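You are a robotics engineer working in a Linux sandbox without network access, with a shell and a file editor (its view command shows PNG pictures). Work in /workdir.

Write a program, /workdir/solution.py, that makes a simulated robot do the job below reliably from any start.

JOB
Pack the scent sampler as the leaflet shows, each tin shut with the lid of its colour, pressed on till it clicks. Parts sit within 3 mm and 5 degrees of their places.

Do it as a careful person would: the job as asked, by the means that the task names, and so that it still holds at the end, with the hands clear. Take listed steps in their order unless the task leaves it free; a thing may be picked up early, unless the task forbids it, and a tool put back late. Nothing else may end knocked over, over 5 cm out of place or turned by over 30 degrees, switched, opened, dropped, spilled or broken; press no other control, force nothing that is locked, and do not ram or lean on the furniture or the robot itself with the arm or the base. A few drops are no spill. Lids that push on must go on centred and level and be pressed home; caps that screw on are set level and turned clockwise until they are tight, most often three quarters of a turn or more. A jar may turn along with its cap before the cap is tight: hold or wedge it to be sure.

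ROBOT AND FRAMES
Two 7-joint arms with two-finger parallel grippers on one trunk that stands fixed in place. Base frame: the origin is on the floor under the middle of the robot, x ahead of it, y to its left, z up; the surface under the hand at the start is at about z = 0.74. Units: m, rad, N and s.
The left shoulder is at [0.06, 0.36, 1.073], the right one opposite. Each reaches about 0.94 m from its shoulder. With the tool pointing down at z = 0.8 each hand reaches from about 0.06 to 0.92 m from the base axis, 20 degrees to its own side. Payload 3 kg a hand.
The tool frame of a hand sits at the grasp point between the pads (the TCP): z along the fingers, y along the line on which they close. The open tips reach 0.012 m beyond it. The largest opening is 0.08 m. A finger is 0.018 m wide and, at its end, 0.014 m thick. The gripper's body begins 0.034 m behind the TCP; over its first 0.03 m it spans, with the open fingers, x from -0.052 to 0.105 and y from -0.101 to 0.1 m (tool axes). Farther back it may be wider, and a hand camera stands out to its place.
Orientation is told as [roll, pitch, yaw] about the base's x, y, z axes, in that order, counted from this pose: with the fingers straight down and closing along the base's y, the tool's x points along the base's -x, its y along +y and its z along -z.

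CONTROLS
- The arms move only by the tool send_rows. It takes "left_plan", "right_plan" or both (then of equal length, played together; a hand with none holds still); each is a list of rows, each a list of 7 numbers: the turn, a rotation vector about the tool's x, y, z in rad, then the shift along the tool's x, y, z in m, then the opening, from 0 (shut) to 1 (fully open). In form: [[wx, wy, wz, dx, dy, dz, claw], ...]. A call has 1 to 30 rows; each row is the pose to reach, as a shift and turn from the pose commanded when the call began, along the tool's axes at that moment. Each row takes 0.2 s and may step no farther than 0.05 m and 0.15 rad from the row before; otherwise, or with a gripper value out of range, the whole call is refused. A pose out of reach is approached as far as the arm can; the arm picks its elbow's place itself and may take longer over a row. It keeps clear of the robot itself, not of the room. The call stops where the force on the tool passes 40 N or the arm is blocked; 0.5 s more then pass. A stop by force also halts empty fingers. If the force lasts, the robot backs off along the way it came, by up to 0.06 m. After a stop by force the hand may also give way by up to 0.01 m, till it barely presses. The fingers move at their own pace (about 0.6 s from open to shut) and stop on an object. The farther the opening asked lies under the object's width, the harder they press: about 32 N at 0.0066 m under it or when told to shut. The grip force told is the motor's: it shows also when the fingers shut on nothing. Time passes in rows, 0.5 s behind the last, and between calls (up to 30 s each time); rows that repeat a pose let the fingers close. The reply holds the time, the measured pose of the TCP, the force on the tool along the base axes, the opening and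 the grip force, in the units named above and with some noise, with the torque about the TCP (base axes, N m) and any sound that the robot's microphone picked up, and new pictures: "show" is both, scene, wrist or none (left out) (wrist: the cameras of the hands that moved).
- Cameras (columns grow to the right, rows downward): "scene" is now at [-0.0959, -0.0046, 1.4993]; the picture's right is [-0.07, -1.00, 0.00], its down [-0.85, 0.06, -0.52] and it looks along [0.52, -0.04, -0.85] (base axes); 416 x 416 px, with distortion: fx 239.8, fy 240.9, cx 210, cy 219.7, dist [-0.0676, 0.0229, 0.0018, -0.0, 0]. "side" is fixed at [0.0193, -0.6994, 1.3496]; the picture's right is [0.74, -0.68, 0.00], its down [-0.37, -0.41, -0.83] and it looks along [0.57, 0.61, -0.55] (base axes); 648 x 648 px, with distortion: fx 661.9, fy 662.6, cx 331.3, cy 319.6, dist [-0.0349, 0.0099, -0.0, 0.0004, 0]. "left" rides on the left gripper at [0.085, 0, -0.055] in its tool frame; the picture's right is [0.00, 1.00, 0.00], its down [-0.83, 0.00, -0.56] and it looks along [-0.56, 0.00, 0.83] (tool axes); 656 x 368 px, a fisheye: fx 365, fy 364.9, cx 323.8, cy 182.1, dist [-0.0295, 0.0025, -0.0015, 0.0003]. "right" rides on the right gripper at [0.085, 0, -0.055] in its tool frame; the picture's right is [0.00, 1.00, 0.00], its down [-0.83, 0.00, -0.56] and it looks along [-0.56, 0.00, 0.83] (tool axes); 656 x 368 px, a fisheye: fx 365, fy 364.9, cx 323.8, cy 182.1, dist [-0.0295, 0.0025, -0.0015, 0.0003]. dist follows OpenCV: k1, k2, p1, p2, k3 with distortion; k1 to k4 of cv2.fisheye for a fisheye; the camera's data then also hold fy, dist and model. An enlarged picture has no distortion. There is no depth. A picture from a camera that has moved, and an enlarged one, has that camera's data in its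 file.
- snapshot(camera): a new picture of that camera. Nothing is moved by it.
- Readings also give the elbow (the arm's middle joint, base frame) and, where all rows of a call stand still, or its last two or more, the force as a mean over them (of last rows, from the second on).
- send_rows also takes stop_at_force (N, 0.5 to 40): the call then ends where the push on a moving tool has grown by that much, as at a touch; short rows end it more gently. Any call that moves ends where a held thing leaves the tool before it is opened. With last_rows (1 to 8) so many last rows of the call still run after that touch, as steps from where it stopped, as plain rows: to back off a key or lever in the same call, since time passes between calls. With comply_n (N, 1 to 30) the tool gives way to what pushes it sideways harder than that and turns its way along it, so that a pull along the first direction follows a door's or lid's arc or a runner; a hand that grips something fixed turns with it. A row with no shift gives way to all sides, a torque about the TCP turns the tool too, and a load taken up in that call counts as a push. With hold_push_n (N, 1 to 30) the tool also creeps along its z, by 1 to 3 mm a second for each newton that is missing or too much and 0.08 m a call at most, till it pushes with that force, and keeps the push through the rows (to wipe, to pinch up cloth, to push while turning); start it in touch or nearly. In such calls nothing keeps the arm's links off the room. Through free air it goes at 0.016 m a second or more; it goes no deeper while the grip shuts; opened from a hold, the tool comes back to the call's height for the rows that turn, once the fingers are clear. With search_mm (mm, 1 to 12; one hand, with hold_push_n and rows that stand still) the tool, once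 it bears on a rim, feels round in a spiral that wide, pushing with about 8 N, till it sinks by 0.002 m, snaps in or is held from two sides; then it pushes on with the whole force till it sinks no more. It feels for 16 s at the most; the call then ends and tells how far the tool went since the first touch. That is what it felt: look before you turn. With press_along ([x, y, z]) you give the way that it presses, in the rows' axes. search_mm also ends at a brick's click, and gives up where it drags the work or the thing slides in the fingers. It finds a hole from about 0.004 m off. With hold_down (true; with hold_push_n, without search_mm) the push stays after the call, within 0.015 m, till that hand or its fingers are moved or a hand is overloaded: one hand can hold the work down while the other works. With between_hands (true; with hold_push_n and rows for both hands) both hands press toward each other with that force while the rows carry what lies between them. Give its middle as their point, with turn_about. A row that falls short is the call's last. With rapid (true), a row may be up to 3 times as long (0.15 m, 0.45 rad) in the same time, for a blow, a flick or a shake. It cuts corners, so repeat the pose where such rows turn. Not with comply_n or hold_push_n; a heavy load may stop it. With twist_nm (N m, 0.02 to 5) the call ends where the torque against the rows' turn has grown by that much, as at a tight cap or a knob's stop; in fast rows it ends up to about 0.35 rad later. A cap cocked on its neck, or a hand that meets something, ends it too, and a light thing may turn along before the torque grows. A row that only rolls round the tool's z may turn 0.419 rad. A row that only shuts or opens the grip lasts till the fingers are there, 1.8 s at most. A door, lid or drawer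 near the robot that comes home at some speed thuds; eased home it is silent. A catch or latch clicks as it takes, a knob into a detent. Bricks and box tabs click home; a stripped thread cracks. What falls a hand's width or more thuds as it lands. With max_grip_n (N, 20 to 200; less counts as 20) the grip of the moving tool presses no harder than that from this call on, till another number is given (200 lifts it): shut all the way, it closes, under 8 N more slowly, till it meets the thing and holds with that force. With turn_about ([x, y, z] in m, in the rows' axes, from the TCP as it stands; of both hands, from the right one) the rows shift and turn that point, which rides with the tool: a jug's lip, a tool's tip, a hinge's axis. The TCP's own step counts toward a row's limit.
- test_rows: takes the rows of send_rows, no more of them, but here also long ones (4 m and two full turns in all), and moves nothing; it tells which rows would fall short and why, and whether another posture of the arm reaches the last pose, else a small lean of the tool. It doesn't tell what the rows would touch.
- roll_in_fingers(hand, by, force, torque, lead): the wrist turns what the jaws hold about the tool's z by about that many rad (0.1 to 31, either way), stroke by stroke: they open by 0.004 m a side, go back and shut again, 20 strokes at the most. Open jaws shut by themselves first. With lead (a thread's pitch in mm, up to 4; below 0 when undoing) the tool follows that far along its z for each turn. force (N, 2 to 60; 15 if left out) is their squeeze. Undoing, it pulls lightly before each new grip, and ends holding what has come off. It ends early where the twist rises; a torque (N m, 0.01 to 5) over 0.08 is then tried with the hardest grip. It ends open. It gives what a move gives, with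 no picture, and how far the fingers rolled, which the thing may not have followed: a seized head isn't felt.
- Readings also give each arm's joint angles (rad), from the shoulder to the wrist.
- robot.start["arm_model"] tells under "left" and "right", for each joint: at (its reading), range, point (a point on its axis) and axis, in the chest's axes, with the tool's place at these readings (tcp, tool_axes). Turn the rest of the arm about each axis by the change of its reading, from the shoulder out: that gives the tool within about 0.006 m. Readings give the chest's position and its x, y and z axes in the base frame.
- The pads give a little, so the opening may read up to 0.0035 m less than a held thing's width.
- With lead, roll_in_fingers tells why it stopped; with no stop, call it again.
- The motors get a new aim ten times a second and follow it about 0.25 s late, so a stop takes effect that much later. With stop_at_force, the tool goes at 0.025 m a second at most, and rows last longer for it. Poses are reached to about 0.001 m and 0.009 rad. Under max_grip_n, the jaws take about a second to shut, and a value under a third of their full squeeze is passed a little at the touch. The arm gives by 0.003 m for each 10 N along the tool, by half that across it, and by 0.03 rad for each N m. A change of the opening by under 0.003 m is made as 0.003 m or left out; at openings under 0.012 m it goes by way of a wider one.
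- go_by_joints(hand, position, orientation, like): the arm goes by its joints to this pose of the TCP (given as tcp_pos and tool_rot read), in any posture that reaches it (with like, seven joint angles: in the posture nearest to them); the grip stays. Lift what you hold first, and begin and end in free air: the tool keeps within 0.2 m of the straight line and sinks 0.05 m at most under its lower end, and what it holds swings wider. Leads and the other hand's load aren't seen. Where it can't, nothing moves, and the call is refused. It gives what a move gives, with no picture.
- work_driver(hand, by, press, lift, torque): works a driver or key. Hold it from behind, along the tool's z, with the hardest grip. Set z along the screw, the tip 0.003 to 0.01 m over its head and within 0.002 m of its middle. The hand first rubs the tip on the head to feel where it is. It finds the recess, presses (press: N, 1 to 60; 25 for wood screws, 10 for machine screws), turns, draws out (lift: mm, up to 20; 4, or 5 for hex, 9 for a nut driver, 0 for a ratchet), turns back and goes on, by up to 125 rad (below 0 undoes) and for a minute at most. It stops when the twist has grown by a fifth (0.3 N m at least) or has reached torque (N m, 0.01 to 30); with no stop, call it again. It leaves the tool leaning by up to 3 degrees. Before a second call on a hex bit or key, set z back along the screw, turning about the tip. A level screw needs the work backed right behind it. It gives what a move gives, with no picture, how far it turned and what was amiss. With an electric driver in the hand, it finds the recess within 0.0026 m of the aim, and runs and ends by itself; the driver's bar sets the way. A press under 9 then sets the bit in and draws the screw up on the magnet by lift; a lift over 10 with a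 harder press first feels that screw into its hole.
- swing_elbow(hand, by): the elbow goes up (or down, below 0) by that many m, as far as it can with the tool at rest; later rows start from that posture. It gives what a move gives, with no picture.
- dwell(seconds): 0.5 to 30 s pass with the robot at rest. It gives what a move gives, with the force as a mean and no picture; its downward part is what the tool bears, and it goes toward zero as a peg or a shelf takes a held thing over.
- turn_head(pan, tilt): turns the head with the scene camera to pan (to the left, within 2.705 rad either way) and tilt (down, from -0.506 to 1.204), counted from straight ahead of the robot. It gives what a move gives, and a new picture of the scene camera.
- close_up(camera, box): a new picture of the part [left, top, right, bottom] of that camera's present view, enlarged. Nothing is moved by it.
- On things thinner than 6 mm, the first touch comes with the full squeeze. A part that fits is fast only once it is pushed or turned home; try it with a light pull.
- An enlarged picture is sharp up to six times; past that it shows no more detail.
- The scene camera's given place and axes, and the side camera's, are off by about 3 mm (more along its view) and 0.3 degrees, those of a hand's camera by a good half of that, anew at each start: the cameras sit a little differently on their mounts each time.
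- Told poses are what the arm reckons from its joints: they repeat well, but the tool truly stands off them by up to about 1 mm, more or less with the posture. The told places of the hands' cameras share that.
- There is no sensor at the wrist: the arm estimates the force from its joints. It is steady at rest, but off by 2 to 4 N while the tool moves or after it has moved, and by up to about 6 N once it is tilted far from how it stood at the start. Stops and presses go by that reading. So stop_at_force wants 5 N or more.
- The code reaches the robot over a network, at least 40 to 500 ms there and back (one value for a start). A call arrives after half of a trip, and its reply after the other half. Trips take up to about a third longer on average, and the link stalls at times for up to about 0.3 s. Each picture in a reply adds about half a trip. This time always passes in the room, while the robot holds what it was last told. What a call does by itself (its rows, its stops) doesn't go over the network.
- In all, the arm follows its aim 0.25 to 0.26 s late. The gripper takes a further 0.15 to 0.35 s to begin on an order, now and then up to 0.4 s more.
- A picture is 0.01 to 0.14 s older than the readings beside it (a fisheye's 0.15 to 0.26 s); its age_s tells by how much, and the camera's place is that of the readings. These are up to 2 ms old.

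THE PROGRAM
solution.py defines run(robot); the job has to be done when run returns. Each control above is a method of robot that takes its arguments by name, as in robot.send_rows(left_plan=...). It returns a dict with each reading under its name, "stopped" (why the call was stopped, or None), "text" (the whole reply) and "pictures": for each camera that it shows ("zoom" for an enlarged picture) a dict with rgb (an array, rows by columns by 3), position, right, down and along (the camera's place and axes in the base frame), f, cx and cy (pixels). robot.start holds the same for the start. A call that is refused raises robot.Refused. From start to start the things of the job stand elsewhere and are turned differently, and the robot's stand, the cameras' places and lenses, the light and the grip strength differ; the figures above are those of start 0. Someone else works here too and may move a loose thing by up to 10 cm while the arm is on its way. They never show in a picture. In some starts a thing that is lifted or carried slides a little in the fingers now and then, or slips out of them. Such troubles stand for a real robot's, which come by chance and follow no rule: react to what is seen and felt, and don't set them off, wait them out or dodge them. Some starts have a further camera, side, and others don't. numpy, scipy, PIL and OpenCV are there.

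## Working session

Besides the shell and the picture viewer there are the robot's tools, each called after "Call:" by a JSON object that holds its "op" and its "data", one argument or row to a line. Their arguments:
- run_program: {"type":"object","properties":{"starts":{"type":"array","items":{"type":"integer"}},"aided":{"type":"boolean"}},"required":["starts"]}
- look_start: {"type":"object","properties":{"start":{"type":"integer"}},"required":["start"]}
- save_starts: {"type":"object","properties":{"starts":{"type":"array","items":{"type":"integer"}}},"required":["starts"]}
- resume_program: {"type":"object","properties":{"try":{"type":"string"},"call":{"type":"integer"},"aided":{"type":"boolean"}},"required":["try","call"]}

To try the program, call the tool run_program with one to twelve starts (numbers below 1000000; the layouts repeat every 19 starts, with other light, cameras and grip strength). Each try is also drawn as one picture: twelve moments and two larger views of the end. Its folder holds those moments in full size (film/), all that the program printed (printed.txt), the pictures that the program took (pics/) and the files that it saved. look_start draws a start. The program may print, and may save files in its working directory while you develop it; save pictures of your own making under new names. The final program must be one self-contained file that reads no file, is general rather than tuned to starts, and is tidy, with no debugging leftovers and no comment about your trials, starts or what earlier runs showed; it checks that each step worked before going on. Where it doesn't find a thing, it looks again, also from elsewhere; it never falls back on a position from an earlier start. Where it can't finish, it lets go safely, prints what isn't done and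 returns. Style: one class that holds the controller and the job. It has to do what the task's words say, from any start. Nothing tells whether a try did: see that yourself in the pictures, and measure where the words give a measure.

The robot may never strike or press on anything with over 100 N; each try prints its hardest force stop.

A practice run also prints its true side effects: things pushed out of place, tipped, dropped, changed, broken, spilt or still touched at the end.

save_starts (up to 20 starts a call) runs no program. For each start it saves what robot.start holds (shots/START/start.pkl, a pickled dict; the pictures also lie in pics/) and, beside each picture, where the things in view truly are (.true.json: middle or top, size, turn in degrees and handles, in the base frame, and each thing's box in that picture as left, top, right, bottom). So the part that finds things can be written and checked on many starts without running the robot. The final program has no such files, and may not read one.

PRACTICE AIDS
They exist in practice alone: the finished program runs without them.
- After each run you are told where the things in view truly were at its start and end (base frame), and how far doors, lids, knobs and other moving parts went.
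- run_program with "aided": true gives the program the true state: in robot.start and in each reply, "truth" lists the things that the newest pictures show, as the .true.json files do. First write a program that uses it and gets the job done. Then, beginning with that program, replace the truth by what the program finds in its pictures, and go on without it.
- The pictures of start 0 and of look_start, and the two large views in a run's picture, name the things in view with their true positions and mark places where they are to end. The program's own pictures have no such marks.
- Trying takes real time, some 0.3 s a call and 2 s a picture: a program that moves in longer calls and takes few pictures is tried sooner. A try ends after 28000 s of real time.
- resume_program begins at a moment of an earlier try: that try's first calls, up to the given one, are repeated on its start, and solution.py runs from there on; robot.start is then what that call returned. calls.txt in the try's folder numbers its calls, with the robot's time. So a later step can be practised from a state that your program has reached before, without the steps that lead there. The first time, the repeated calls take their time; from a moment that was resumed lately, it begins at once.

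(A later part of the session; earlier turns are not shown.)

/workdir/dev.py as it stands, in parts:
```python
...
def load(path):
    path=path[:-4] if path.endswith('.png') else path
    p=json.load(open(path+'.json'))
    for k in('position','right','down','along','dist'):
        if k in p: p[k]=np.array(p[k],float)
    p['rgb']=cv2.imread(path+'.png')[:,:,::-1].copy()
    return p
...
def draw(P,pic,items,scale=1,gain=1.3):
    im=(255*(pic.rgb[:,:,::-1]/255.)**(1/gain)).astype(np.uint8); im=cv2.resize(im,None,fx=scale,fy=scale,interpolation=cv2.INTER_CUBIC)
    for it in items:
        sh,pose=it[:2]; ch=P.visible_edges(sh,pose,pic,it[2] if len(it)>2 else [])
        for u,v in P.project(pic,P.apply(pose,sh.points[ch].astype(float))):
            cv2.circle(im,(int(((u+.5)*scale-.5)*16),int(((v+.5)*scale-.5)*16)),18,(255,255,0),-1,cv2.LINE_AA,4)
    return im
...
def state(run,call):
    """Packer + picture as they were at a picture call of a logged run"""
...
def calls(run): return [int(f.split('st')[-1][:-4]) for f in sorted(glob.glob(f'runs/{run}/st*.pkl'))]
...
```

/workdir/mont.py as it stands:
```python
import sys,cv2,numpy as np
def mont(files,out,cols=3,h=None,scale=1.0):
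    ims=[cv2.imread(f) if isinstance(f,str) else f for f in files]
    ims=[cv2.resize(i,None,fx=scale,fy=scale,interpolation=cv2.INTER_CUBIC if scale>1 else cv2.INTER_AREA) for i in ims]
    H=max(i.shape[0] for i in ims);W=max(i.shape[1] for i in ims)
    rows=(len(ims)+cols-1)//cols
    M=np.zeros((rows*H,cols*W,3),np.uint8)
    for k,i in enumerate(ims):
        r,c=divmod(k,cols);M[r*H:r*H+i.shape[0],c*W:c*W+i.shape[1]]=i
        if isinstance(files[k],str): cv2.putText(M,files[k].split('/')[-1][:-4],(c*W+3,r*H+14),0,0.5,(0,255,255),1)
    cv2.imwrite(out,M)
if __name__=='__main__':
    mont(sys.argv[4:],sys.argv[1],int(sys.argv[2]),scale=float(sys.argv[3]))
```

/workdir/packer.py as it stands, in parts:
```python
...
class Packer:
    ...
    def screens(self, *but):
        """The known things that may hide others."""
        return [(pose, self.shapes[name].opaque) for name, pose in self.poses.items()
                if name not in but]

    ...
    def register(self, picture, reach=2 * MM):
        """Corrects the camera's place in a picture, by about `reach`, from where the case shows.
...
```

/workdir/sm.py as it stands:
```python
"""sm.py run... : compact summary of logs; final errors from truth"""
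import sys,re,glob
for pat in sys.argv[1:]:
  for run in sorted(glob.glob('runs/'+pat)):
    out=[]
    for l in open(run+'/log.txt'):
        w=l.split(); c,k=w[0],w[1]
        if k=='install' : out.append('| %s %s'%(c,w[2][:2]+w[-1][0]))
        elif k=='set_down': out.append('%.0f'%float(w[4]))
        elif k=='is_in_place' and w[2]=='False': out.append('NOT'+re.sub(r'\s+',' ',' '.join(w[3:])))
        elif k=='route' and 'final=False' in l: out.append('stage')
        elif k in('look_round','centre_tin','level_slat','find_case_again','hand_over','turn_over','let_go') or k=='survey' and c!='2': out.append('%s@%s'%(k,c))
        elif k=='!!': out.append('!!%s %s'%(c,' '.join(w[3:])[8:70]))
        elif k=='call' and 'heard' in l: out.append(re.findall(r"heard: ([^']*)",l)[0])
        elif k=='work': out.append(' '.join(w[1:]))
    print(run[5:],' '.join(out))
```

```bash
cd /workdir && python sm.py '019*'; sed -n 22,42p runs/019_start27/log.txt | cut -c1-150 | sed 's/ divider//; s/refit //'; cat > t18.py <<'EOF'
from dev import *
import sys
ims=[]
for run in sys.argv[1:]:
    seen=set()
    for c in calls(run):
        s=pickle.load(open(f'runs/{run}/st%03d.pkl'%c,'rb'))
        if 'zoom' in s['pic'] and s['pic']['zoom']['position'][2]>1.35 and s['held'] not in seen and 'lid' not in s['held']:
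            seen.add(s['held']); P,pic=state(run,c); q=pic.position.copy(); ok=P.register(pic,.005); print(run,c,P.held,ok,np.round((pic.position-q)*1000,1),pic.size,pic.f)
            ims.append(draw(P,pic,[(P.shapes[n],P.poses[n],P.screens(n)) for n in ('case',P.held)]))
mont(ims,'v/a.png',3,scale=1)
EOF
python t18.py 019_start27 019_start28 019_start29
```

```text
019_start27 | 11 lod let_go@19 let_go@29 let_go@39 -0 | 66 fid 0 | 95 put -0 | 129 pul 1 snap let_go@167 work t 324 cpu 60
019_start28 | 11 lod 21 -0 | 46 fid 0 | 74 put 0 | 101 pul 0 snap let_go@141 work t 273 cpu 55
019_start29 | 11 lod -0 | 37 fid -0 | 64 put stage -0 -0 | 121 pul 1 snap let_go@159 work t 343 cpu 58
 11 install long
 17  long e0.90 p0.99 n157 [ 491.5 -361.6  769.1] y90.3 t0.0 |err [-1.5  0.4  0.1] y0 t0
 17  long e0.46 p0.06 n168 [ 491.  -363.3  769. ] y90.1 t0.0 |err [-2.  -1.3 -0. ] y0 t0
 17  long e0.68 p0.51 n325 [ 491.2 -362.5  769.1] y90.2 t0.0 |err [-1.8 -0.5  0.1] y0 t0
 17  route right final=True cost 0.8 pick [ 491.3 -377.5  780. ] lean 0 yaw 90 drop [ 570.7 -107.6  782. ] lean 0 yaw 90 room 3.0 10.0
 19  long e0.54 p0.06 n112 [ 489.8 -363.3  769. ] y90.2 t0.0 |err [-3.2 -1.3 -0. ] y0 t0
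 19  let_go 
 27  long e0.89 p0.99 n157 [ 491.1 -361.2  769.1] y90.2 t0.0 |err [-1.9  0.8  0.1] y0 t0
 27  long e0.48 p0.06 n168 [ 490.9 -363.5  769. ] y90.2 t0.0 |err [-2.1 -1.5 -0. ] y0 t0
 27  long e0.69 p0.51 n325 [ 491.  -362.4  769. ] y90.2 t0.0 |err [-2.  -0.4  0. ] y0 t0
 27  route right final=True cost 0.8 pick [ 491.1 -377.4  780. ] lean 0 yaw 90 drop [ 570.7 -107.6  782. ] lean 0 yaw 90 room 3.0 10.0
 29  long e0.56 p0.06 n112 [ 489.8 -362.9  769. ] y90.2 t0.0 |err [-3.2 -0.9 -0. ] y0 t0
 29  let_go 
 37  long e0.89 p0.99 n157 [ 491.3 -361.2  769.1] y90.3 t0.0 |err [-1.7  0.8  0.1] y0 t0
 37  long e0.46 p0.06 n167 [ 490.7 -363.6  769. ] y90.2 t0.0 |err [-2.3 -1.6  0. ] y0 t0
 37  long e0.68 p0.51 n324 [ 491.  -362.4  769.1] y90.2 t0.0 |err [-2.  -0.4  0.1] y0 t0
 37  route right final=True cost 0.8 pick [ 491.1 -377.4  780. ] lean 0 yaw 90 drop [ 570.7 -107.6  782. ] lean 0 yaw 90 room 3.0 10.0
 39  long e0.53 p0.06 n114 [ 489.6 -363.2  769. ] y90.2 t0.0 |err [-3.4 -1.2 -0. ] y0 t0
 39  let_go 
 47  long e0.89 p0.99 n157 [ 491.3 -361.2  769.1] y90.3 t0.0 |err [-1.7  0.8  0.1] y0 t0
 47  long e0.46 p0.06 n167 [ 490.9 -363.6  769. ] y90.2 t0.0 |err [-2.1 -1.6  0. ] y0 t0
019_start27 56 long divider True [-3.5  1.5 -1.4] [416 416] 1444.5
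019_start27 85 first short divider True [ 2.8 -2.3  0.6] [416 416] 1442.3
019_start27 118 purple tin True [ 0.8 -1.1 -2.3] [416 416] 1442.3
019_start28 28 long divider True [3.8 5.  4.1] [416 416] 1211.0
019_start28 64 first short divider True [ 6.1  7.4 -0.6] [416 416] 1212.8
019_start28 91 purple tin True [ 5.2  7.6 -0.1] [416 416] 1212.8
019_start29 26 long divider True [-9.   3.5 -0.2] [416 416] 1339.8
019_start29 54 first short divider True [-3.5  3.4  3.5] [416 416] 1337.8
019_start29 89 purple tin True [-1.7  5.1  3. ] [416 416] 1180.5
```

View /workdir/v/a.png

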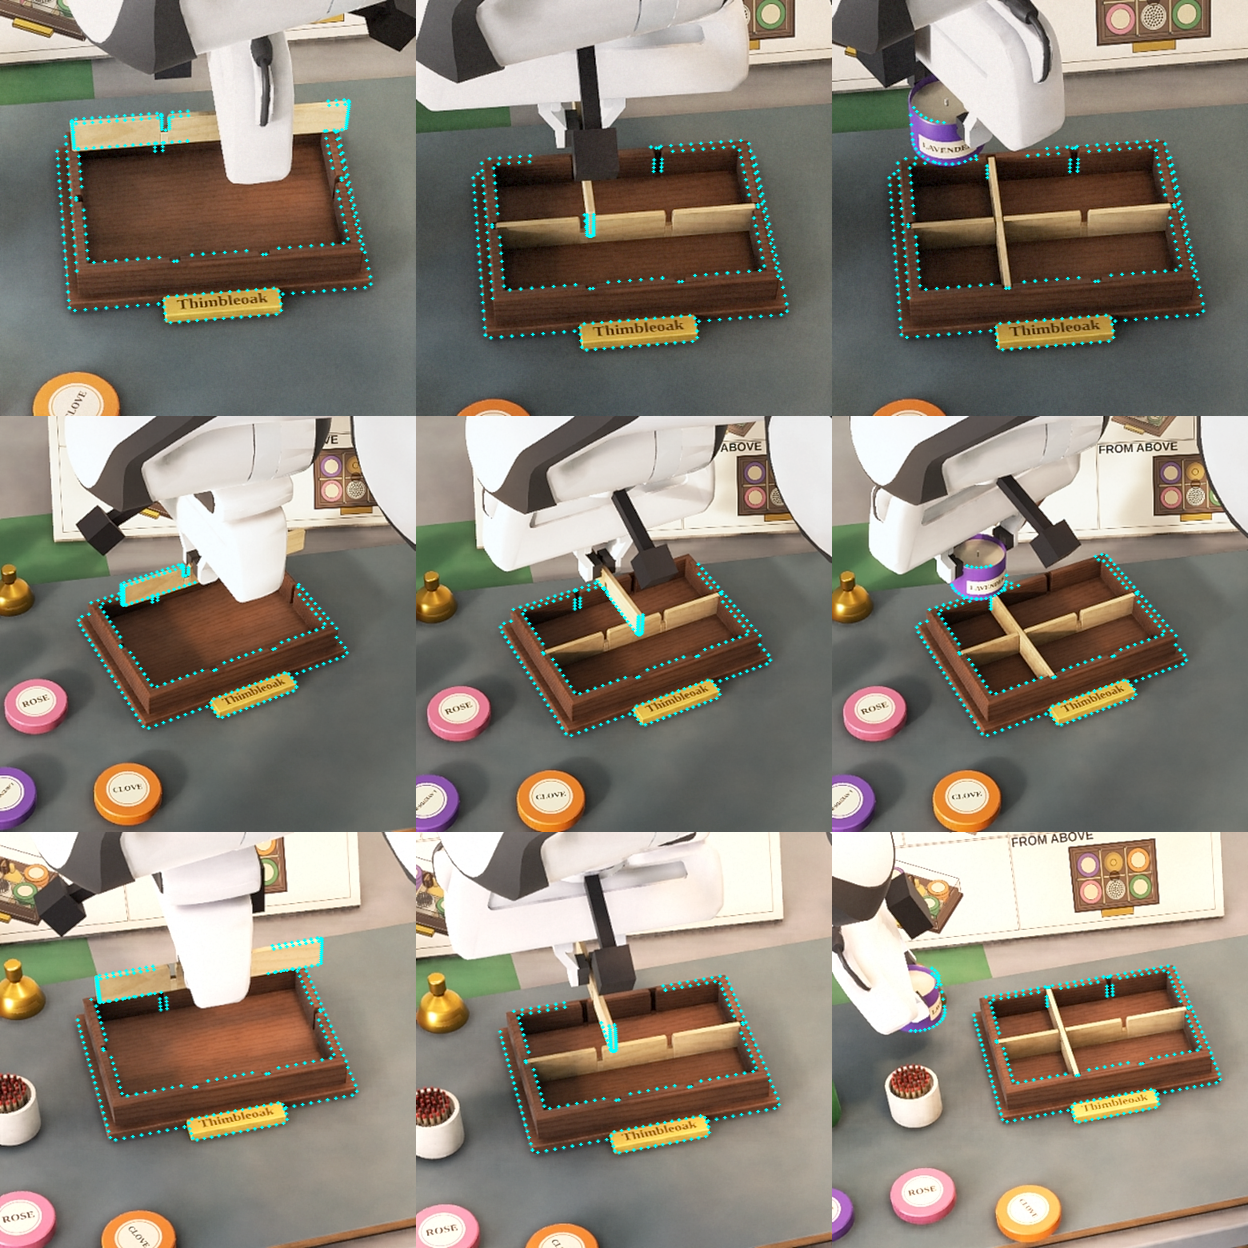

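```bash
cd /workdir && wc -l src/*.py && cat src/p1_head.py
```

```text
   16 src/collect.py
   11 src/head.py
   60 src/log.py
  443 src/p1_head.py
  282 src/p2_see.py
  158 src/p3_move.py
   75 src/p4_find.py
  167 src/p5_plan.py
  545 src/p6_job.py
 1757 total
"""Packs the scent sampler: dividers, tins, lids, match pot, snuffer bell and cover.

Things are found by fitting their outlines to the hand cameras' pictures. Each one is then
moved with a grasp that is checked for reach and clearance, and is looked at again over its
place and after it is let go. Poses are 4 x 4 matrices in the base frame; a thing's own frame
has its origin in the middle of its underside, z up and its front (plate, label) toward -y.
"""
from types import SimpleNamespace as Record

import cv2
import numpy as np
from scipy.spatial import ConvexHull
from scipy.spatial.transform import Rotation

HANDS = ("left", "right")
UP = np.array([0.0, 0.0, 1.0])
TOOL_DOWN = np.diag([-1.0, 1.0, -1.0, 1.0])
MM = 0.001

# The leaflet's plan in the order of its steps: what each part goes on, and its x, y, z (mm) and
# turn (degrees) there.
CELLS = {"purple": (-58, 29), "orange": (58, 29), "green": (58, -29), "pink": (-58, -29)}
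PLAN = {
    "long divider": ("case", 0, 0, 8, 0),
    "first short divider": ("case", -29, 0, 8, 90),
    "second short divider": ("case", 29, 0, 8, 90),
    **{colour + " tin": ("case", x, y, 8, 0) for colour, (x, y) in CELLS.items()},
    **{colour + " lid": (colour + " tin", 0, 0, 29.2, 0) for colour in CELLS},
    "match pot": ("case", 0, -29, 8, 0),
    "snuffer bell": ("case", 0, 29, 8, 0),
    "cover": ("case", 0, 0, 8, 0),
}

TABLE_TOP = 0.74
BOARD_TOP = TABLE_TOP + 12 * MM
WIDEST_GAP = 0.08
USUAL_POSTURE = np.array([0.3, 0.3, 0.0, 2.0, 0.0, 0.8, -0.8])
LEAST_ELBOW_BEND = 0.75
LEAST_SPARE = 8 * MM
PRESS_SLANT = 0.3
GAMMA = 2.2
LABEL_HALF_ANGLE = 48
LOOKING_HEIGHT = 0.07
PAD_OUTLINE = ((8.75, 3, 9.9), (8.75, 9.67, 9.9), (8.75, 9.67, -4.37), (-10.84, 9.67, -4.37),
               (-10.84, 3, -4.37))
WORKING_AREA = ((0.62, -0.08), (0.32, 0.6))

# Rounds of views over the table: the camera's x, distance to the side, z, and the x it faces.
SURVEY_VIEWS = (((0.48, 0.17, 1.17, 0.56), (0.52, 0.27, 1.16, 0.76)),
                ((0.42, 0.3, 1.08, 0.52), (0.6, 0.15, 1.12, 0.72)),
                ((0.4, 0.14, 1.05, 0.62), (0.64, 0.36, 1.14, 0.7)))
LEANS = (0, -12, 12, -24, 24)
STEEP_LEANS = (-45, -60, -75, -90, -105, -120, -135, 45, 60, 75, 90, 105, 120, 135)

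# How each paint may look: (hue, hue tolerance, least and most saturation, least value).
PAINTS = {
    "purple": [(275, 25, 0.30, 1.0, 0.05)],
    "orange": [(26, 11, 0.62, 1.0, 0.36)],
    "green": [(122, 28, 0.35, 1.0, 0.05)],
    "pink": [(348, 15, 0.33, 0.8, 0.25)],
    "cream": [(40, 180, 0.0, 0.46, 0.52)],
    "white": [(40, 180, 0.0, 0.42, 0.36)],
    "plain": [(40, 180, 0.0, 0.36, 0.02)],
    "red": [(6, 13, 0.48, 1.0, 0.10)],
    "brass": [(43, 14, 0.50, 1.0, 0.12)],
    "walnut": [(18, 8, 0.40, 0.85, 0.05)],
    "birch": [(39, 10, 0.28, 0.70, 0.25), (50, 20, 0.0, 0.5, 0.96)],
}


class Trouble(Exception):
    """A step did not go as planned."""


class Packer:
    """The controller and the job."""

    def __init__(self, robot):
        self.robot, self.readings = robot, robot.start
        self.random, self.clicks = np.random.default_rng(0), 0
        self.shapes, self.hand = self.make_shapes(), self.hand_shape()
        self.poses, self.packed, self.lost, self.labelled = {}, set(), set(), set()
        self.working = self.held = self.grasp = self.width = self.source = self.board_outline = None
        self.shoulders = {hand: np.add(robot.start["arm_model"][hand]["point"][0],
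                                       robot.start["chest position"]) for hand in HANDS}
        self.parks = {hand: self.frame((0.42, side * 0.48, 1.05)) @ TOOL_DOWN
                      for hand, side in zip(HANDS, (1, -1))}
        self.camera_errors = {hand: np.eye(4) for hand in HANDS}
        self.aims = {hand: self.tool(hand) for hand in HANDS}
        self.claws = {hand: 1.0 for hand in HANDS}
        self.lenses = {camera: self.develop(robot.start["pictures"][camera])
                       for camera in (*HANDS, "scene")}
        camera = self.frame(self.lenses["left"].position)
        camera[:3, :3] = Rotation.from_matrix(self.lenses["left"].axes).as_matrix()
        self.mount = np.linalg.inv(self.tool("left")) @ camera

    # ------------------------------------------------------------------ geometry

    @staticmethod
    def frame(position=(0, 0, 0), turn=(0, 0, 0)):
        """Pose(s) from positions and rotation vectors."""
        position, turn = np.asarray(position, float), np.asarray(turn, float)
        count = np.broadcast_shapes(position.shape[:-1], turn.shape[:-1])
        pose = np.zeros(count + (4, 4))
        pose[..., :3, :3] = Rotation.from_rotvec(turn.reshape(-1, 3)).as_matrix().reshape(
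            turn.shape[:-1] + (3, 3))
        pose[..., :3, 3] = position
        pose[..., 3, 3] = 1.0
        return pose

    @staticmethod
    def apply(pose, points):
        return points @ np.swapaxes(pose[..., :3, :3], -1, -2) + pose[..., None, :3, 3]

    @staticmethod
    def shifted(pose, by):
        pose = pose.copy()
        pose[..., :3, 3] += by
        return pose

    @staticmethod
    def unit(vector):
        vector = np.asarray(vector, float)
        return vector / (np.linalg.norm(vector, axis=-1, keepdims=True) + 1e-12)

    @staticmethod
    def wrap(angle, period=2 * np.pi):
        return (angle + period / 2) % period - period / 2

    @staticmethod
    def yaw(pose):
        return np.arctan2(pose[..., 1, 0], pose[..., 0, 0])

    @staticmethod
    def tilt(pose):
        return np.arccos(np.clip(pose[..., 2, 2], -1, 1))

    @staticmethod
    def turn_between(first, second):
        """Rotation vector, in base axes, that takes the first pose to the second."""
        return Rotation.from_matrix(second[:3, :3] @ first[:3, :3].T).as_rotvec()

    def nudged(self, pose, shift, turn, pivot):
        """Pose(s) turned about the own point `pivot` and shifted, both in base axes."""
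        centre = self.apply(pose, pivot[None])[..., 0, :]
        return self.frame(centre + shift, turn) @ self.shifted(pose, -centre)

    # ------------------------------------------------------------------ shapes

    @staticmethod
    def convex(corners):
        """A convex solid: its face planes, corners and bounding sphere. Corners in mm."""
        corners = np.asarray(corners, float) * MM
        planes = np.unique(ConvexHull(corners).equations.round(6), axis=0)
        centre = (corners.min(0) + corners.max(0)) / 2
        return Record(planes=planes, corners=corners, centre=centre,
                      radius=np.linalg.norm(corners - centre, axis=1).max())

    def block(self, xs, ys, zs):
        return self.convex([(x, y, z) for x in xs for y in ys for z in zs])

    def drum(self, *rings, sides=24):
        """The convex solid round the z axis through rings of (radius, height)."""
        angles = np.arange(sides) * 2 * np.pi / sides
        return self.convex([(r * np.cos(a), r * np.sin(a), z) for r, z in rings for a in angles])

    def line(self, start, end, face, other, always=False, spacing=7.0):
        """Edge samples, each a row of point, tangent, both faces' normals and `always`.

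        An edge shows where it is an outline; with `always`, wherever either face shows.
        """
        start, end = np.asarray(start, float), np.asarray(end, float)
        count = max(1, round(np.linalg.norm(end - start) / spacing))
        along = self.unit(end - start)
        return [np.r_[(start + (end - start) * (k + 0.5) / count) * MM, along, face, other, always]
                for k in range(count)]

    def loop(self, outline, z, face, always=False, spacing=7.0, inward=False):
        """Samples of a level polygon, counter-clockwise, between a level face and its walls."""
        rows = []
        for start, end in zip(outline, list(outline[1:]) + [outline[0]]):
            wall = self.unit([end[1] - start[1], start[0] - end[0], 0]) * (-1 if inward else 1)
            rows += self.line((*start, z), (*end, z), face, wall, always, spacing)
        return rows

    def prism(self, outline, low, high, always=False, spacing=7.0):
        """Samples of all the edges of an upright prism."""
        rows = self.loop(outline, high, UP, always, spacing)
        rows += self.loop(outline, low, -UP, always, spacing)
        walls = [self.unit([b[1] - a[1], a[0] - b[0], 0])
                 for a, b in zip(outline, list(outline[1:]) + [outline[0]])]
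        for k, corner in enumerate(outline):
            rows += self.line((*corner, low), (*corner, high), walls[k - 1], walls[k], False,
                              spacing)
        return rows

    def ring(self, radius, z, face, other, always=False, count=36):
        """Samples of a circle round the z axis; normals are given as (outward, upward)."""
        rows = []
        for angle in np.arange(count) * 2 * np.pi / count:
            out = np.array([np.cos(angle), np.sin(angle), 0])
            rows.append(np.r_[(out * radius + UP * z) * MM, np.cross(UP, out),
                              self.unit(out * face[0] + UP * face[1]),
                              self.unit(out * other[0] + UP * other[1]), always])
        return rows

    def flank(self, low, high, levels, count=30):
        """Samples of the side of a cone between two rings of (radius, height)."""
        rows, half = [], np.pi / count
        for angle in np.arange(count) * 2 * half:
            out = np.array([[np.cos(a), np.sin(a), 0] for a in (angle, angle - half, angle + half)])
            faces = self.unit(out[1:] * (high[1] - low[1]) + UP * (low[0] - high[0]))
            start, end = out[0] * low[0] + UP * low[1], out[0] * high[0] + UP * high[1]
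            rows += self.line(start, end, *faces, spacing=np.linalg.norm(end - start) / levels)
        return rows

    def band(self, radius, z, normal, paint, count=8):
        """Paint samples round the z axis, each as (point, normal, paint)."""
        outs = [np.array([np.cos(a), np.sin(a), 0])
                for a in (np.arange(count) + 0.5) * 2 * np.pi / count]
        return [(out * radius + UP * z, out * normal[0] + UP * normal[1], paint) for out in outs]

    def shape(self, edges, paints, solids, **more):
        edges = np.array(edges, np.float32)
        corners = np.vstack([solid.corners for solid in solids])
        centre = (corners.min(0) + corners.max(0)) / 2
        fields = dict(
            points=edges[:, :3], tangents=edges[:, 3:6], faces=edges[:, 6:9],
            others=edges[:, 9:12], always=edges[:, 12] > 0,
            spots=np.array([paint[0] for paint in paints], np.float32) * np.float32(MM),
            spot_faces=self.unit([paint[1] for paint in paints]).astype(np.float32),
            paints=np.array([list(PAINTS).index(paint[2]) for paint in paints]),
            solids=solids, opaque=solids, corners=corners, centre=centre,
            radius=np.linalg.norm(corners - centre, axis=1).max(), height=corners[:, 2].max(),
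            period=0.0, grid=5 * MM, lying=np.pi / 2, floor=BOARD_TOP, sure=0.5,
            hover=28 * MM, proud=4 * MM, slides=False, good=0.76, play=2 * MM,
            spins=np.arange(24) * np.pi / 12, skin=self.skin(solids, 8 * MM))
        return Record(**{**fields, **more})

    @staticmethod
    def oblong(x, y):
        return [(-x, -y), (x, -y), (x, y), (-x, y)]

    def case_shape(self):
        edges = self.loop(self.oblong(85.1, 56.2), 30, UP, True, inward=True)
        slots = [(89.4, 0, 1, 0), (-89.4, 0, -1, 0)]
        slots += [(x, 60.4 * side, 0, side) for x in (-29, 29) for side in (-1, 1)]
        edges = [row for row in edges
                 if all(np.hypot(row[0] / MM - x, row[1] / MM - y) > 6 for x, y, _, _ in slots)]
        for x, y, out_x, out_y in slots:
            out, side = np.array([out_x, out_y, 0.0]), np.array([-out_y, out_x, 0.0])
            back = np.array([x, y, 30.0])
            edges += self.line(back - 2 * side, back + 2 * side, UP, -out, True, 2)
            if out_y:
                for wall in (-side, side):
                    foot = back - 4.2 * out + 2.7 * wall
                    edges += self.line(foot - 20 * UP, foot - 5 * UP, -out, -out, True, 3.5)
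        corners = np.array([self.oblong(90.9, 61.8), self.oblong(93.05, 63.9)])
        for k, wall in enumerate(([0, -1, 0], [1, 0, 0], [0, 1, 0], [-1, 0, 0])):
            bevel = self.unit(UP + wall)
            for ends, z, face in zip(corners[:, [k, (k + 1) % 4]], (30, 27.8), (UP, wall)):
                edges += self.line((*ends[0], z), (*ends[1], z), face, bevel)
        edges += [row for row in self.prism(self.oblong(99.9, 70.9), 0.8, 7.3)
                  if row[1] > -70 * MM or abs(row[0]) > 40 * MM]
        edges += self.prism([(x, y - 78.9) for x, y in self.oblong(37.8, 8)], 0.4, 7.6, spacing=6)
        paints = [((x, y, 30), UP, "walnut") for x in (-70, -10, 10, 70) for y in (-60, 60)]
        paints += [((x, y, 30), UP, "walnut") for x in (-89, 89) for y in (-30, 30)]
        paints += [((x, -81, 8), UP, "brass") for x in (-34, -20, -6, 6, 20, 34)]
        solids = [self.block((-100, 100), (-71, 71), (0, 8)),
                  self.block((-38, 38), (-87, -71), (0, 8))]
        for side in (-1, 1):
            solids.append(self.convex([(x, side * y, z) for x in (-91, 91)
                                       for y, z in ((56, 8), (64, 8), (64, 28), (62, 30), (56, 30))]))
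            solids.append(self.convex([(side * x, y, z) for y in (-62, 62)
                                       for x, z in ((85, 8), (93, 8), (93, 28), (91, 30), (85, 30))]))
        return self.shape(edges, paints, solids, period=2 * np.pi, grid=8 * MM, good=1.0)

    def divider_shape(self, half, notches):
        """A slat with notches at the given x; they open upward if there are two."""
        def comb(y, deep):
            return [(x + dx, z) for x in notches
                    for dx, z in ((-2.4, y), (-2.4, deep), (2.4, deep), (2.4, y))]
        if len(notches) == 2:
            outline = [(-half, 0), (half, 0), (half, 22)] + comb(22, 11)[::-1] + [(-half, 22)]
        else:
            outline = [(-half, 0)] + comb(0, 11) + [(half, 0), (half, 22), (-half, 22)]
        rows = [row for row in self.prism(outline, -2, 2, True, 5) if abs(row[3]) > 0.5]
        rows += [row for row in self.prism(outline, -2, 2, True, 1.8) if abs(row[4]) > 0.5]
        edges = np.array(rows + [row for row in self.prism(outline, -1, 1, True, 0.4)
                                 if abs(row[5]) > 0.5])
        for start in (0, 3, 6, 9):
            edges[:, start:start + 3] = edges[:, [start, start + 2, start + 1]] * [1, -1, 1]
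        xs = np.linspace(8 - half, half - 8, 6)
        paints = [((x, 2 * side, z), (0, side, 0), "birch") for x in xs for side in (-1, 1)
                  for z in (10, 18)]
        paints += [((x, 0, z), (0, 0, z - 1), "birch") for x in xs for z in (0, 22)]
        bites = {-15: 0, 15: 1.5, -45: 1, 45: 2.5} if len(notches) == 2 else {16: 0, -16: 1, -38: 2}
        holds = [hold for x, penalty in bites.items()
                 for hold in self.holds((x, 0, 14.5), 4, LEANS, penalty=penalty)]
        return self.shape(edges, paints, [self.block((-half, half), (-2, 2), (0, 22))],
                          holds=holds, spins=np.array([0, np.pi]),
                          period=np.pi, slides=True, sure=0.58, good=0.64, play=3 * MM,
                          floor=BOARD_TOP + 6 * MM)

    def tin_shape(self, colour):
        edges = self.ring(23.9, 35.2, (0, 1), (1, 0)) + self.ring(23.2, 35.5, (0, 1), (-1, 0))
        edges += self.ring(24, 0.8, (0, -1), (1, 0)) + self.flank((24.1, 2), (24.1, 34), 4)
        edges += self.ring(23.1, 29.6, (-1, 0), (-1, 0), True)
        paints = self.band(24, 30, (1, 0), colour, 12) + self.band(24, 5, (1, 0), colour)
        paints += self.band(7, 36, (0, 1), "cream", 4) + self.band(14, 0, (0, -1), colour, 6)
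        holds = self.holds((0, 0, 30), 48, LEANS) + self.holds((0, 0, 19), 48, STEEP_LEANS, 4)
        return self.shape(edges, paints, [self.drum((24, 0), (24, 35.9))], holds=holds,
                          opaque=[self.drum((24, 0), (24, 29.6))])

    def lid_shape(self, colour):
        edges = self.ring(26.5, 9.6, (0, 1), (1, 0)) + self.ring(26.6, 0, (0, -1), (1, 0))
        edges += self.ring(17, 10.6, (0, 1), (0, 1), True, 28)
        edges += self.flank((26.6, 1), (26.6, 9), 1)
        paints = self.band(21.5, 10.4, (0, 1), colour, 10) + self.band(9, 10.4, (0, 1), "cream", 6)
        paints += self.band(26.5, 5, (1, 0), colour, 6) + self.band(12, 0, (0, -1), colour)
        return self.shape(edges, paints, [self.drum((26.5, 0), (26.5, 10.4))],
                          holds=self.holds((0, 0, 7), 53, LEANS, rise=8), hover=22 * MM, proud=4.5 * MM)

    def pot_shape(self):
        edges = self.ring(22.5, 31.6, (0, 1), (1, 0)) + self.ring(22.45, 1, (0, -1), (1, 0))
        edges += self.ring(19.4, 31.6, (0, 1), (-1, 0)) + self.flank((22.5, 2), (22.5, 29), 4)
        paints = self.band(22.5, 22, (1, 0), "white", 10) + self.band(21, 31, (0, 1), "white", 6)
        paints += self.band(8, 40, (0, 1), "red", 8) + self.band(12, 0, (0, -1), "white", 6)
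        solids = [self.drum((22.5, 0), (22.5, 31)), self.drum((17.5, 31), (17.5, 40))]
        holds = self.holds((0, 0, 28.5), 45, LEANS, rise=4)
        holds += self.holds((0, 0, 17), 45, STEEP_LEANS, 4)
        return self.shape(edges, paints, solids, holds=holds)

    def bell_shape(self):
        edges = self.ring(22.5, 0.2, (0, -1), (1, 0.42)) + self.flank((22.5, 0), (15.8, 16), 2)
        edges += self.ring(15.7, 15.6, (1, 0.42), (0.62, 0.8)) + self.flank((6.8, 29), (6.8, 38), 2)
        edges += self.ring(6.4, 39.4, (0, 1), (1, 0), count=18)
        paints = self.band(19, 8, (1, 0.42), "brass") + self.band(11, 20, (0.6, 0.8), "brass", 6)
        paints += self.band(12, 0, (0, -1), "brass", 6) + [((0, 0, 40), UP, "brass")]
        solids = [self.drum((22.5, 0), (15.7, 16.2), (5, 25)),
                  self.drum((6.8, 25), (6.8, 38.5), (5.5, 40), sides=12)]
        holds = self.holds((0, 0, 33), 13, LEANS + STEEP_LEANS, 7)
        return self.shape(edges, paints, solids, holds=holds, lying=1.96)

    def cover_shape(self):
        knob = [(12.1 * np.cos(a), 12.1 * np.sin(a)) for a in np.arange(8) * np.pi / 4]
        edges = self.prism(self.oblong(96.8, 67.8), 0, 46.2, spacing=8)
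        edges += self.loop(self.oblong(96.8, 67.8), 46.2, UP, True, 9)
        edges += self.prism(knob, 49, 70.5, spacing=2.2)
        paints = self.band(7, 71, (0, 1), "walnut") + self.band(12, 62, (1, 0), "walnut")
        paints += self.band(42, 49, (0, 1), "plain", 12)
        solids = [self.block((-97, 97), (-68, 68), (0, 49)), self.drum((13, 49), (13, 71), sides=8)]
        return self.shape(edges, paints, solids, opaque=[self.drum((12.1, 49), (12.1, 70.5), sides=8)],
                          holds=self.holds((0, 0, 57.5), 24, LEANS, rise=8),
                          spins=np.arange(1, 16, 2) * np.pi / 8, period=np.pi, sure=0.36, good=0.46,
                          play=3 * MM)

    def stand_shape(self):
        solids = [self.block((-45, 45), (-55, 55), (0, 6))]
        solids += [self.block((-40, 40), (y - 7, y + 7), (6, 13)) for y in (-40, 0, 40)]
        return self.shape(self.prism(self.oblong(45, 55), 0, 6), [((0, 20, 6), UP, "walnut")], solids)

    def leaflet_shape(self):
        """A sheet that leans back on its foot; the frame lies under its lower edge."""
        lean = self.frame(turn=(1.107, 0, 0))
        edges = np.array(self.loop([(-210, 0), (210, 0), (210, 297), (-210, 297)], 0, UP, True, 14))
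        edges[:, :12] = (edges[:, :12].reshape(-1, 3) @ lean[:3, :3].T).reshape(-1, 12)
        sheet = [(x, y, 0) for x in (-204, -20, 204) for y in (15, 60, 120, 180)]
        paints = [(lean[:3, :3] @ spot, lean[:3, 2], "cream") for spot in sheet]
        solid = self.convex([(x, y, z) for x in (-210, 210)
                             for y, z in ((0, 0), (190, 0), (133, 265.6))])
        return self.shape(edges, paints, [solid], period=2 * np.pi, sheet=lean,
                          grid=12 * MM, floor=TABLE_TOP)

    def pads_shape(self, gap):
        """The outlines of the fingers' black pads in the tool frame, centred on the camera."""
        edges, paints = [], []
        for side in (-1, 1):
            path = [(x, side * (gap / MM / 2 + y), z) for x, y, z in PAD_OUTLINE]
            for start, end in zip(path, path[1:]):
                start, end = np.array([[0.88, 0.12], [0.12, 0.88]]) @ [start, end]
                edges += self.line(start, end, (1, 0, 0), (1, 0, 0), True, 1.2)
            paints += [((9, side * (gap / MM / 2 + 10), z), (1, 0, 0), "white") for z in (-4, 2, 8)]
        return self.shape(edges, paints, [self.block((-9, 9), (-54, 54), (-7, 12))], opaque=[],
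                          centre=self.mount[:3, 3])

    def make_shapes(self):
        shapes = {
            "leaflet": self.leaflet_shape(),
            "case": self.case_shape(), "cover": self.cover_shape(), "stand": self.stand_shape(),
            "long divider": self.divider_shape(87.6, (-29, 29)),
            "first short divider": self.divider_shape(58.6, (0,)),
            "second short divider": self.divider_shape(58.6, (0,)),
            "match pot": self.pot_shape(), "snuffer bell": self.bell_shape()}
        for colour in CELLS:
            shapes[colour + " tin"] = self.tin_shape(colour)
            shapes[colour + " lid"] = self.lid_shape(colour)
        return shapes

    def holds(self, bite, width, leans, depth=7.5, rise=0.0, penalty=0.0):
        """Ways to pinch a thing across its y at the point `bite`, `depth` mm beyond the TCP.

        With `rise`, leaning fingers bite higher, so that their corners reach no lower.
        """
        return [Record(width=width * MM, penalty=penalty,
                       grasp=self.frame((bite + UP * rise * abs(np.sin(lean))) * MM, (0, lean, 0))
                       @ TOOL_DOWN @ self.frame((0, 0, -depth * MM))) for lean in np.radians(leans)]

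    def hand_shape(self):
        """A finger at no opening and the rest of the hand, as solids and as surface points."""
        finger = [self.block((-9, 9), (0, 14), (-10, 12)),
                  self.convex([(x, y, z) for x in (-11, 11)
                               for y, z in ((4, -8), (16, -2), (28, -36), (4, -36))])]
        body = [self.block((-33, 33), (-101, 101), (-110, -34)),
                self.block((-52, 107), (-30, 30), (-110, -34)),
                self.drum((62, -300), (62, -110), sides=12)]
        return Record(finger=finger, body=body, finger_skin=self.skin(finger, 3 * MM),
                      body_skin=self.skin(body, 16 * MM))

    @staticmethod
    def skin(solids, spacing):
        """Points about `spacing` apart on the surfaces of solids."""
        clouds = []
        for solid in solids:
            kept = [solid.corners]
            for a, b, c in solid.corners[ConvexHull(solid.corners).simplices]:
                count = int(max(np.linalg.norm([b - a, c - a, c - b], axis=1)) / spacing * 2) + 2
                u, v = np.meshgrid(*[np.linspace(0, 1, count)] * 2)
                kept.append((a + u[..., None] * (b - a) + v[..., None] * (c - a))[u + v <= 1.0001])
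            points = np.vstack(kept)
            first = np.unique(np.rint(points / spacing), axis=0, return_index=True)[1]
            clouds += [solid.corners, points[first]]
        return np.vstack(clouds)

    def hand_screens(self, pose, gap):
        """The fingers at an opening, as (pose, solids)."""
        return [(pose @ self.frame(turn=UP * angle) @ self.frame((0, gap / 2, 0)), self.hand.finger)
                for angle in (0, np.pi)]

    def hand_points(self, gap):
        """Points on both fingers at an opening, in the tool frame."""
        points = self.hand.finger_skin + [0, gap / 2, 0]
        return np.vstack([points, points * [1, -1, 1]])
```

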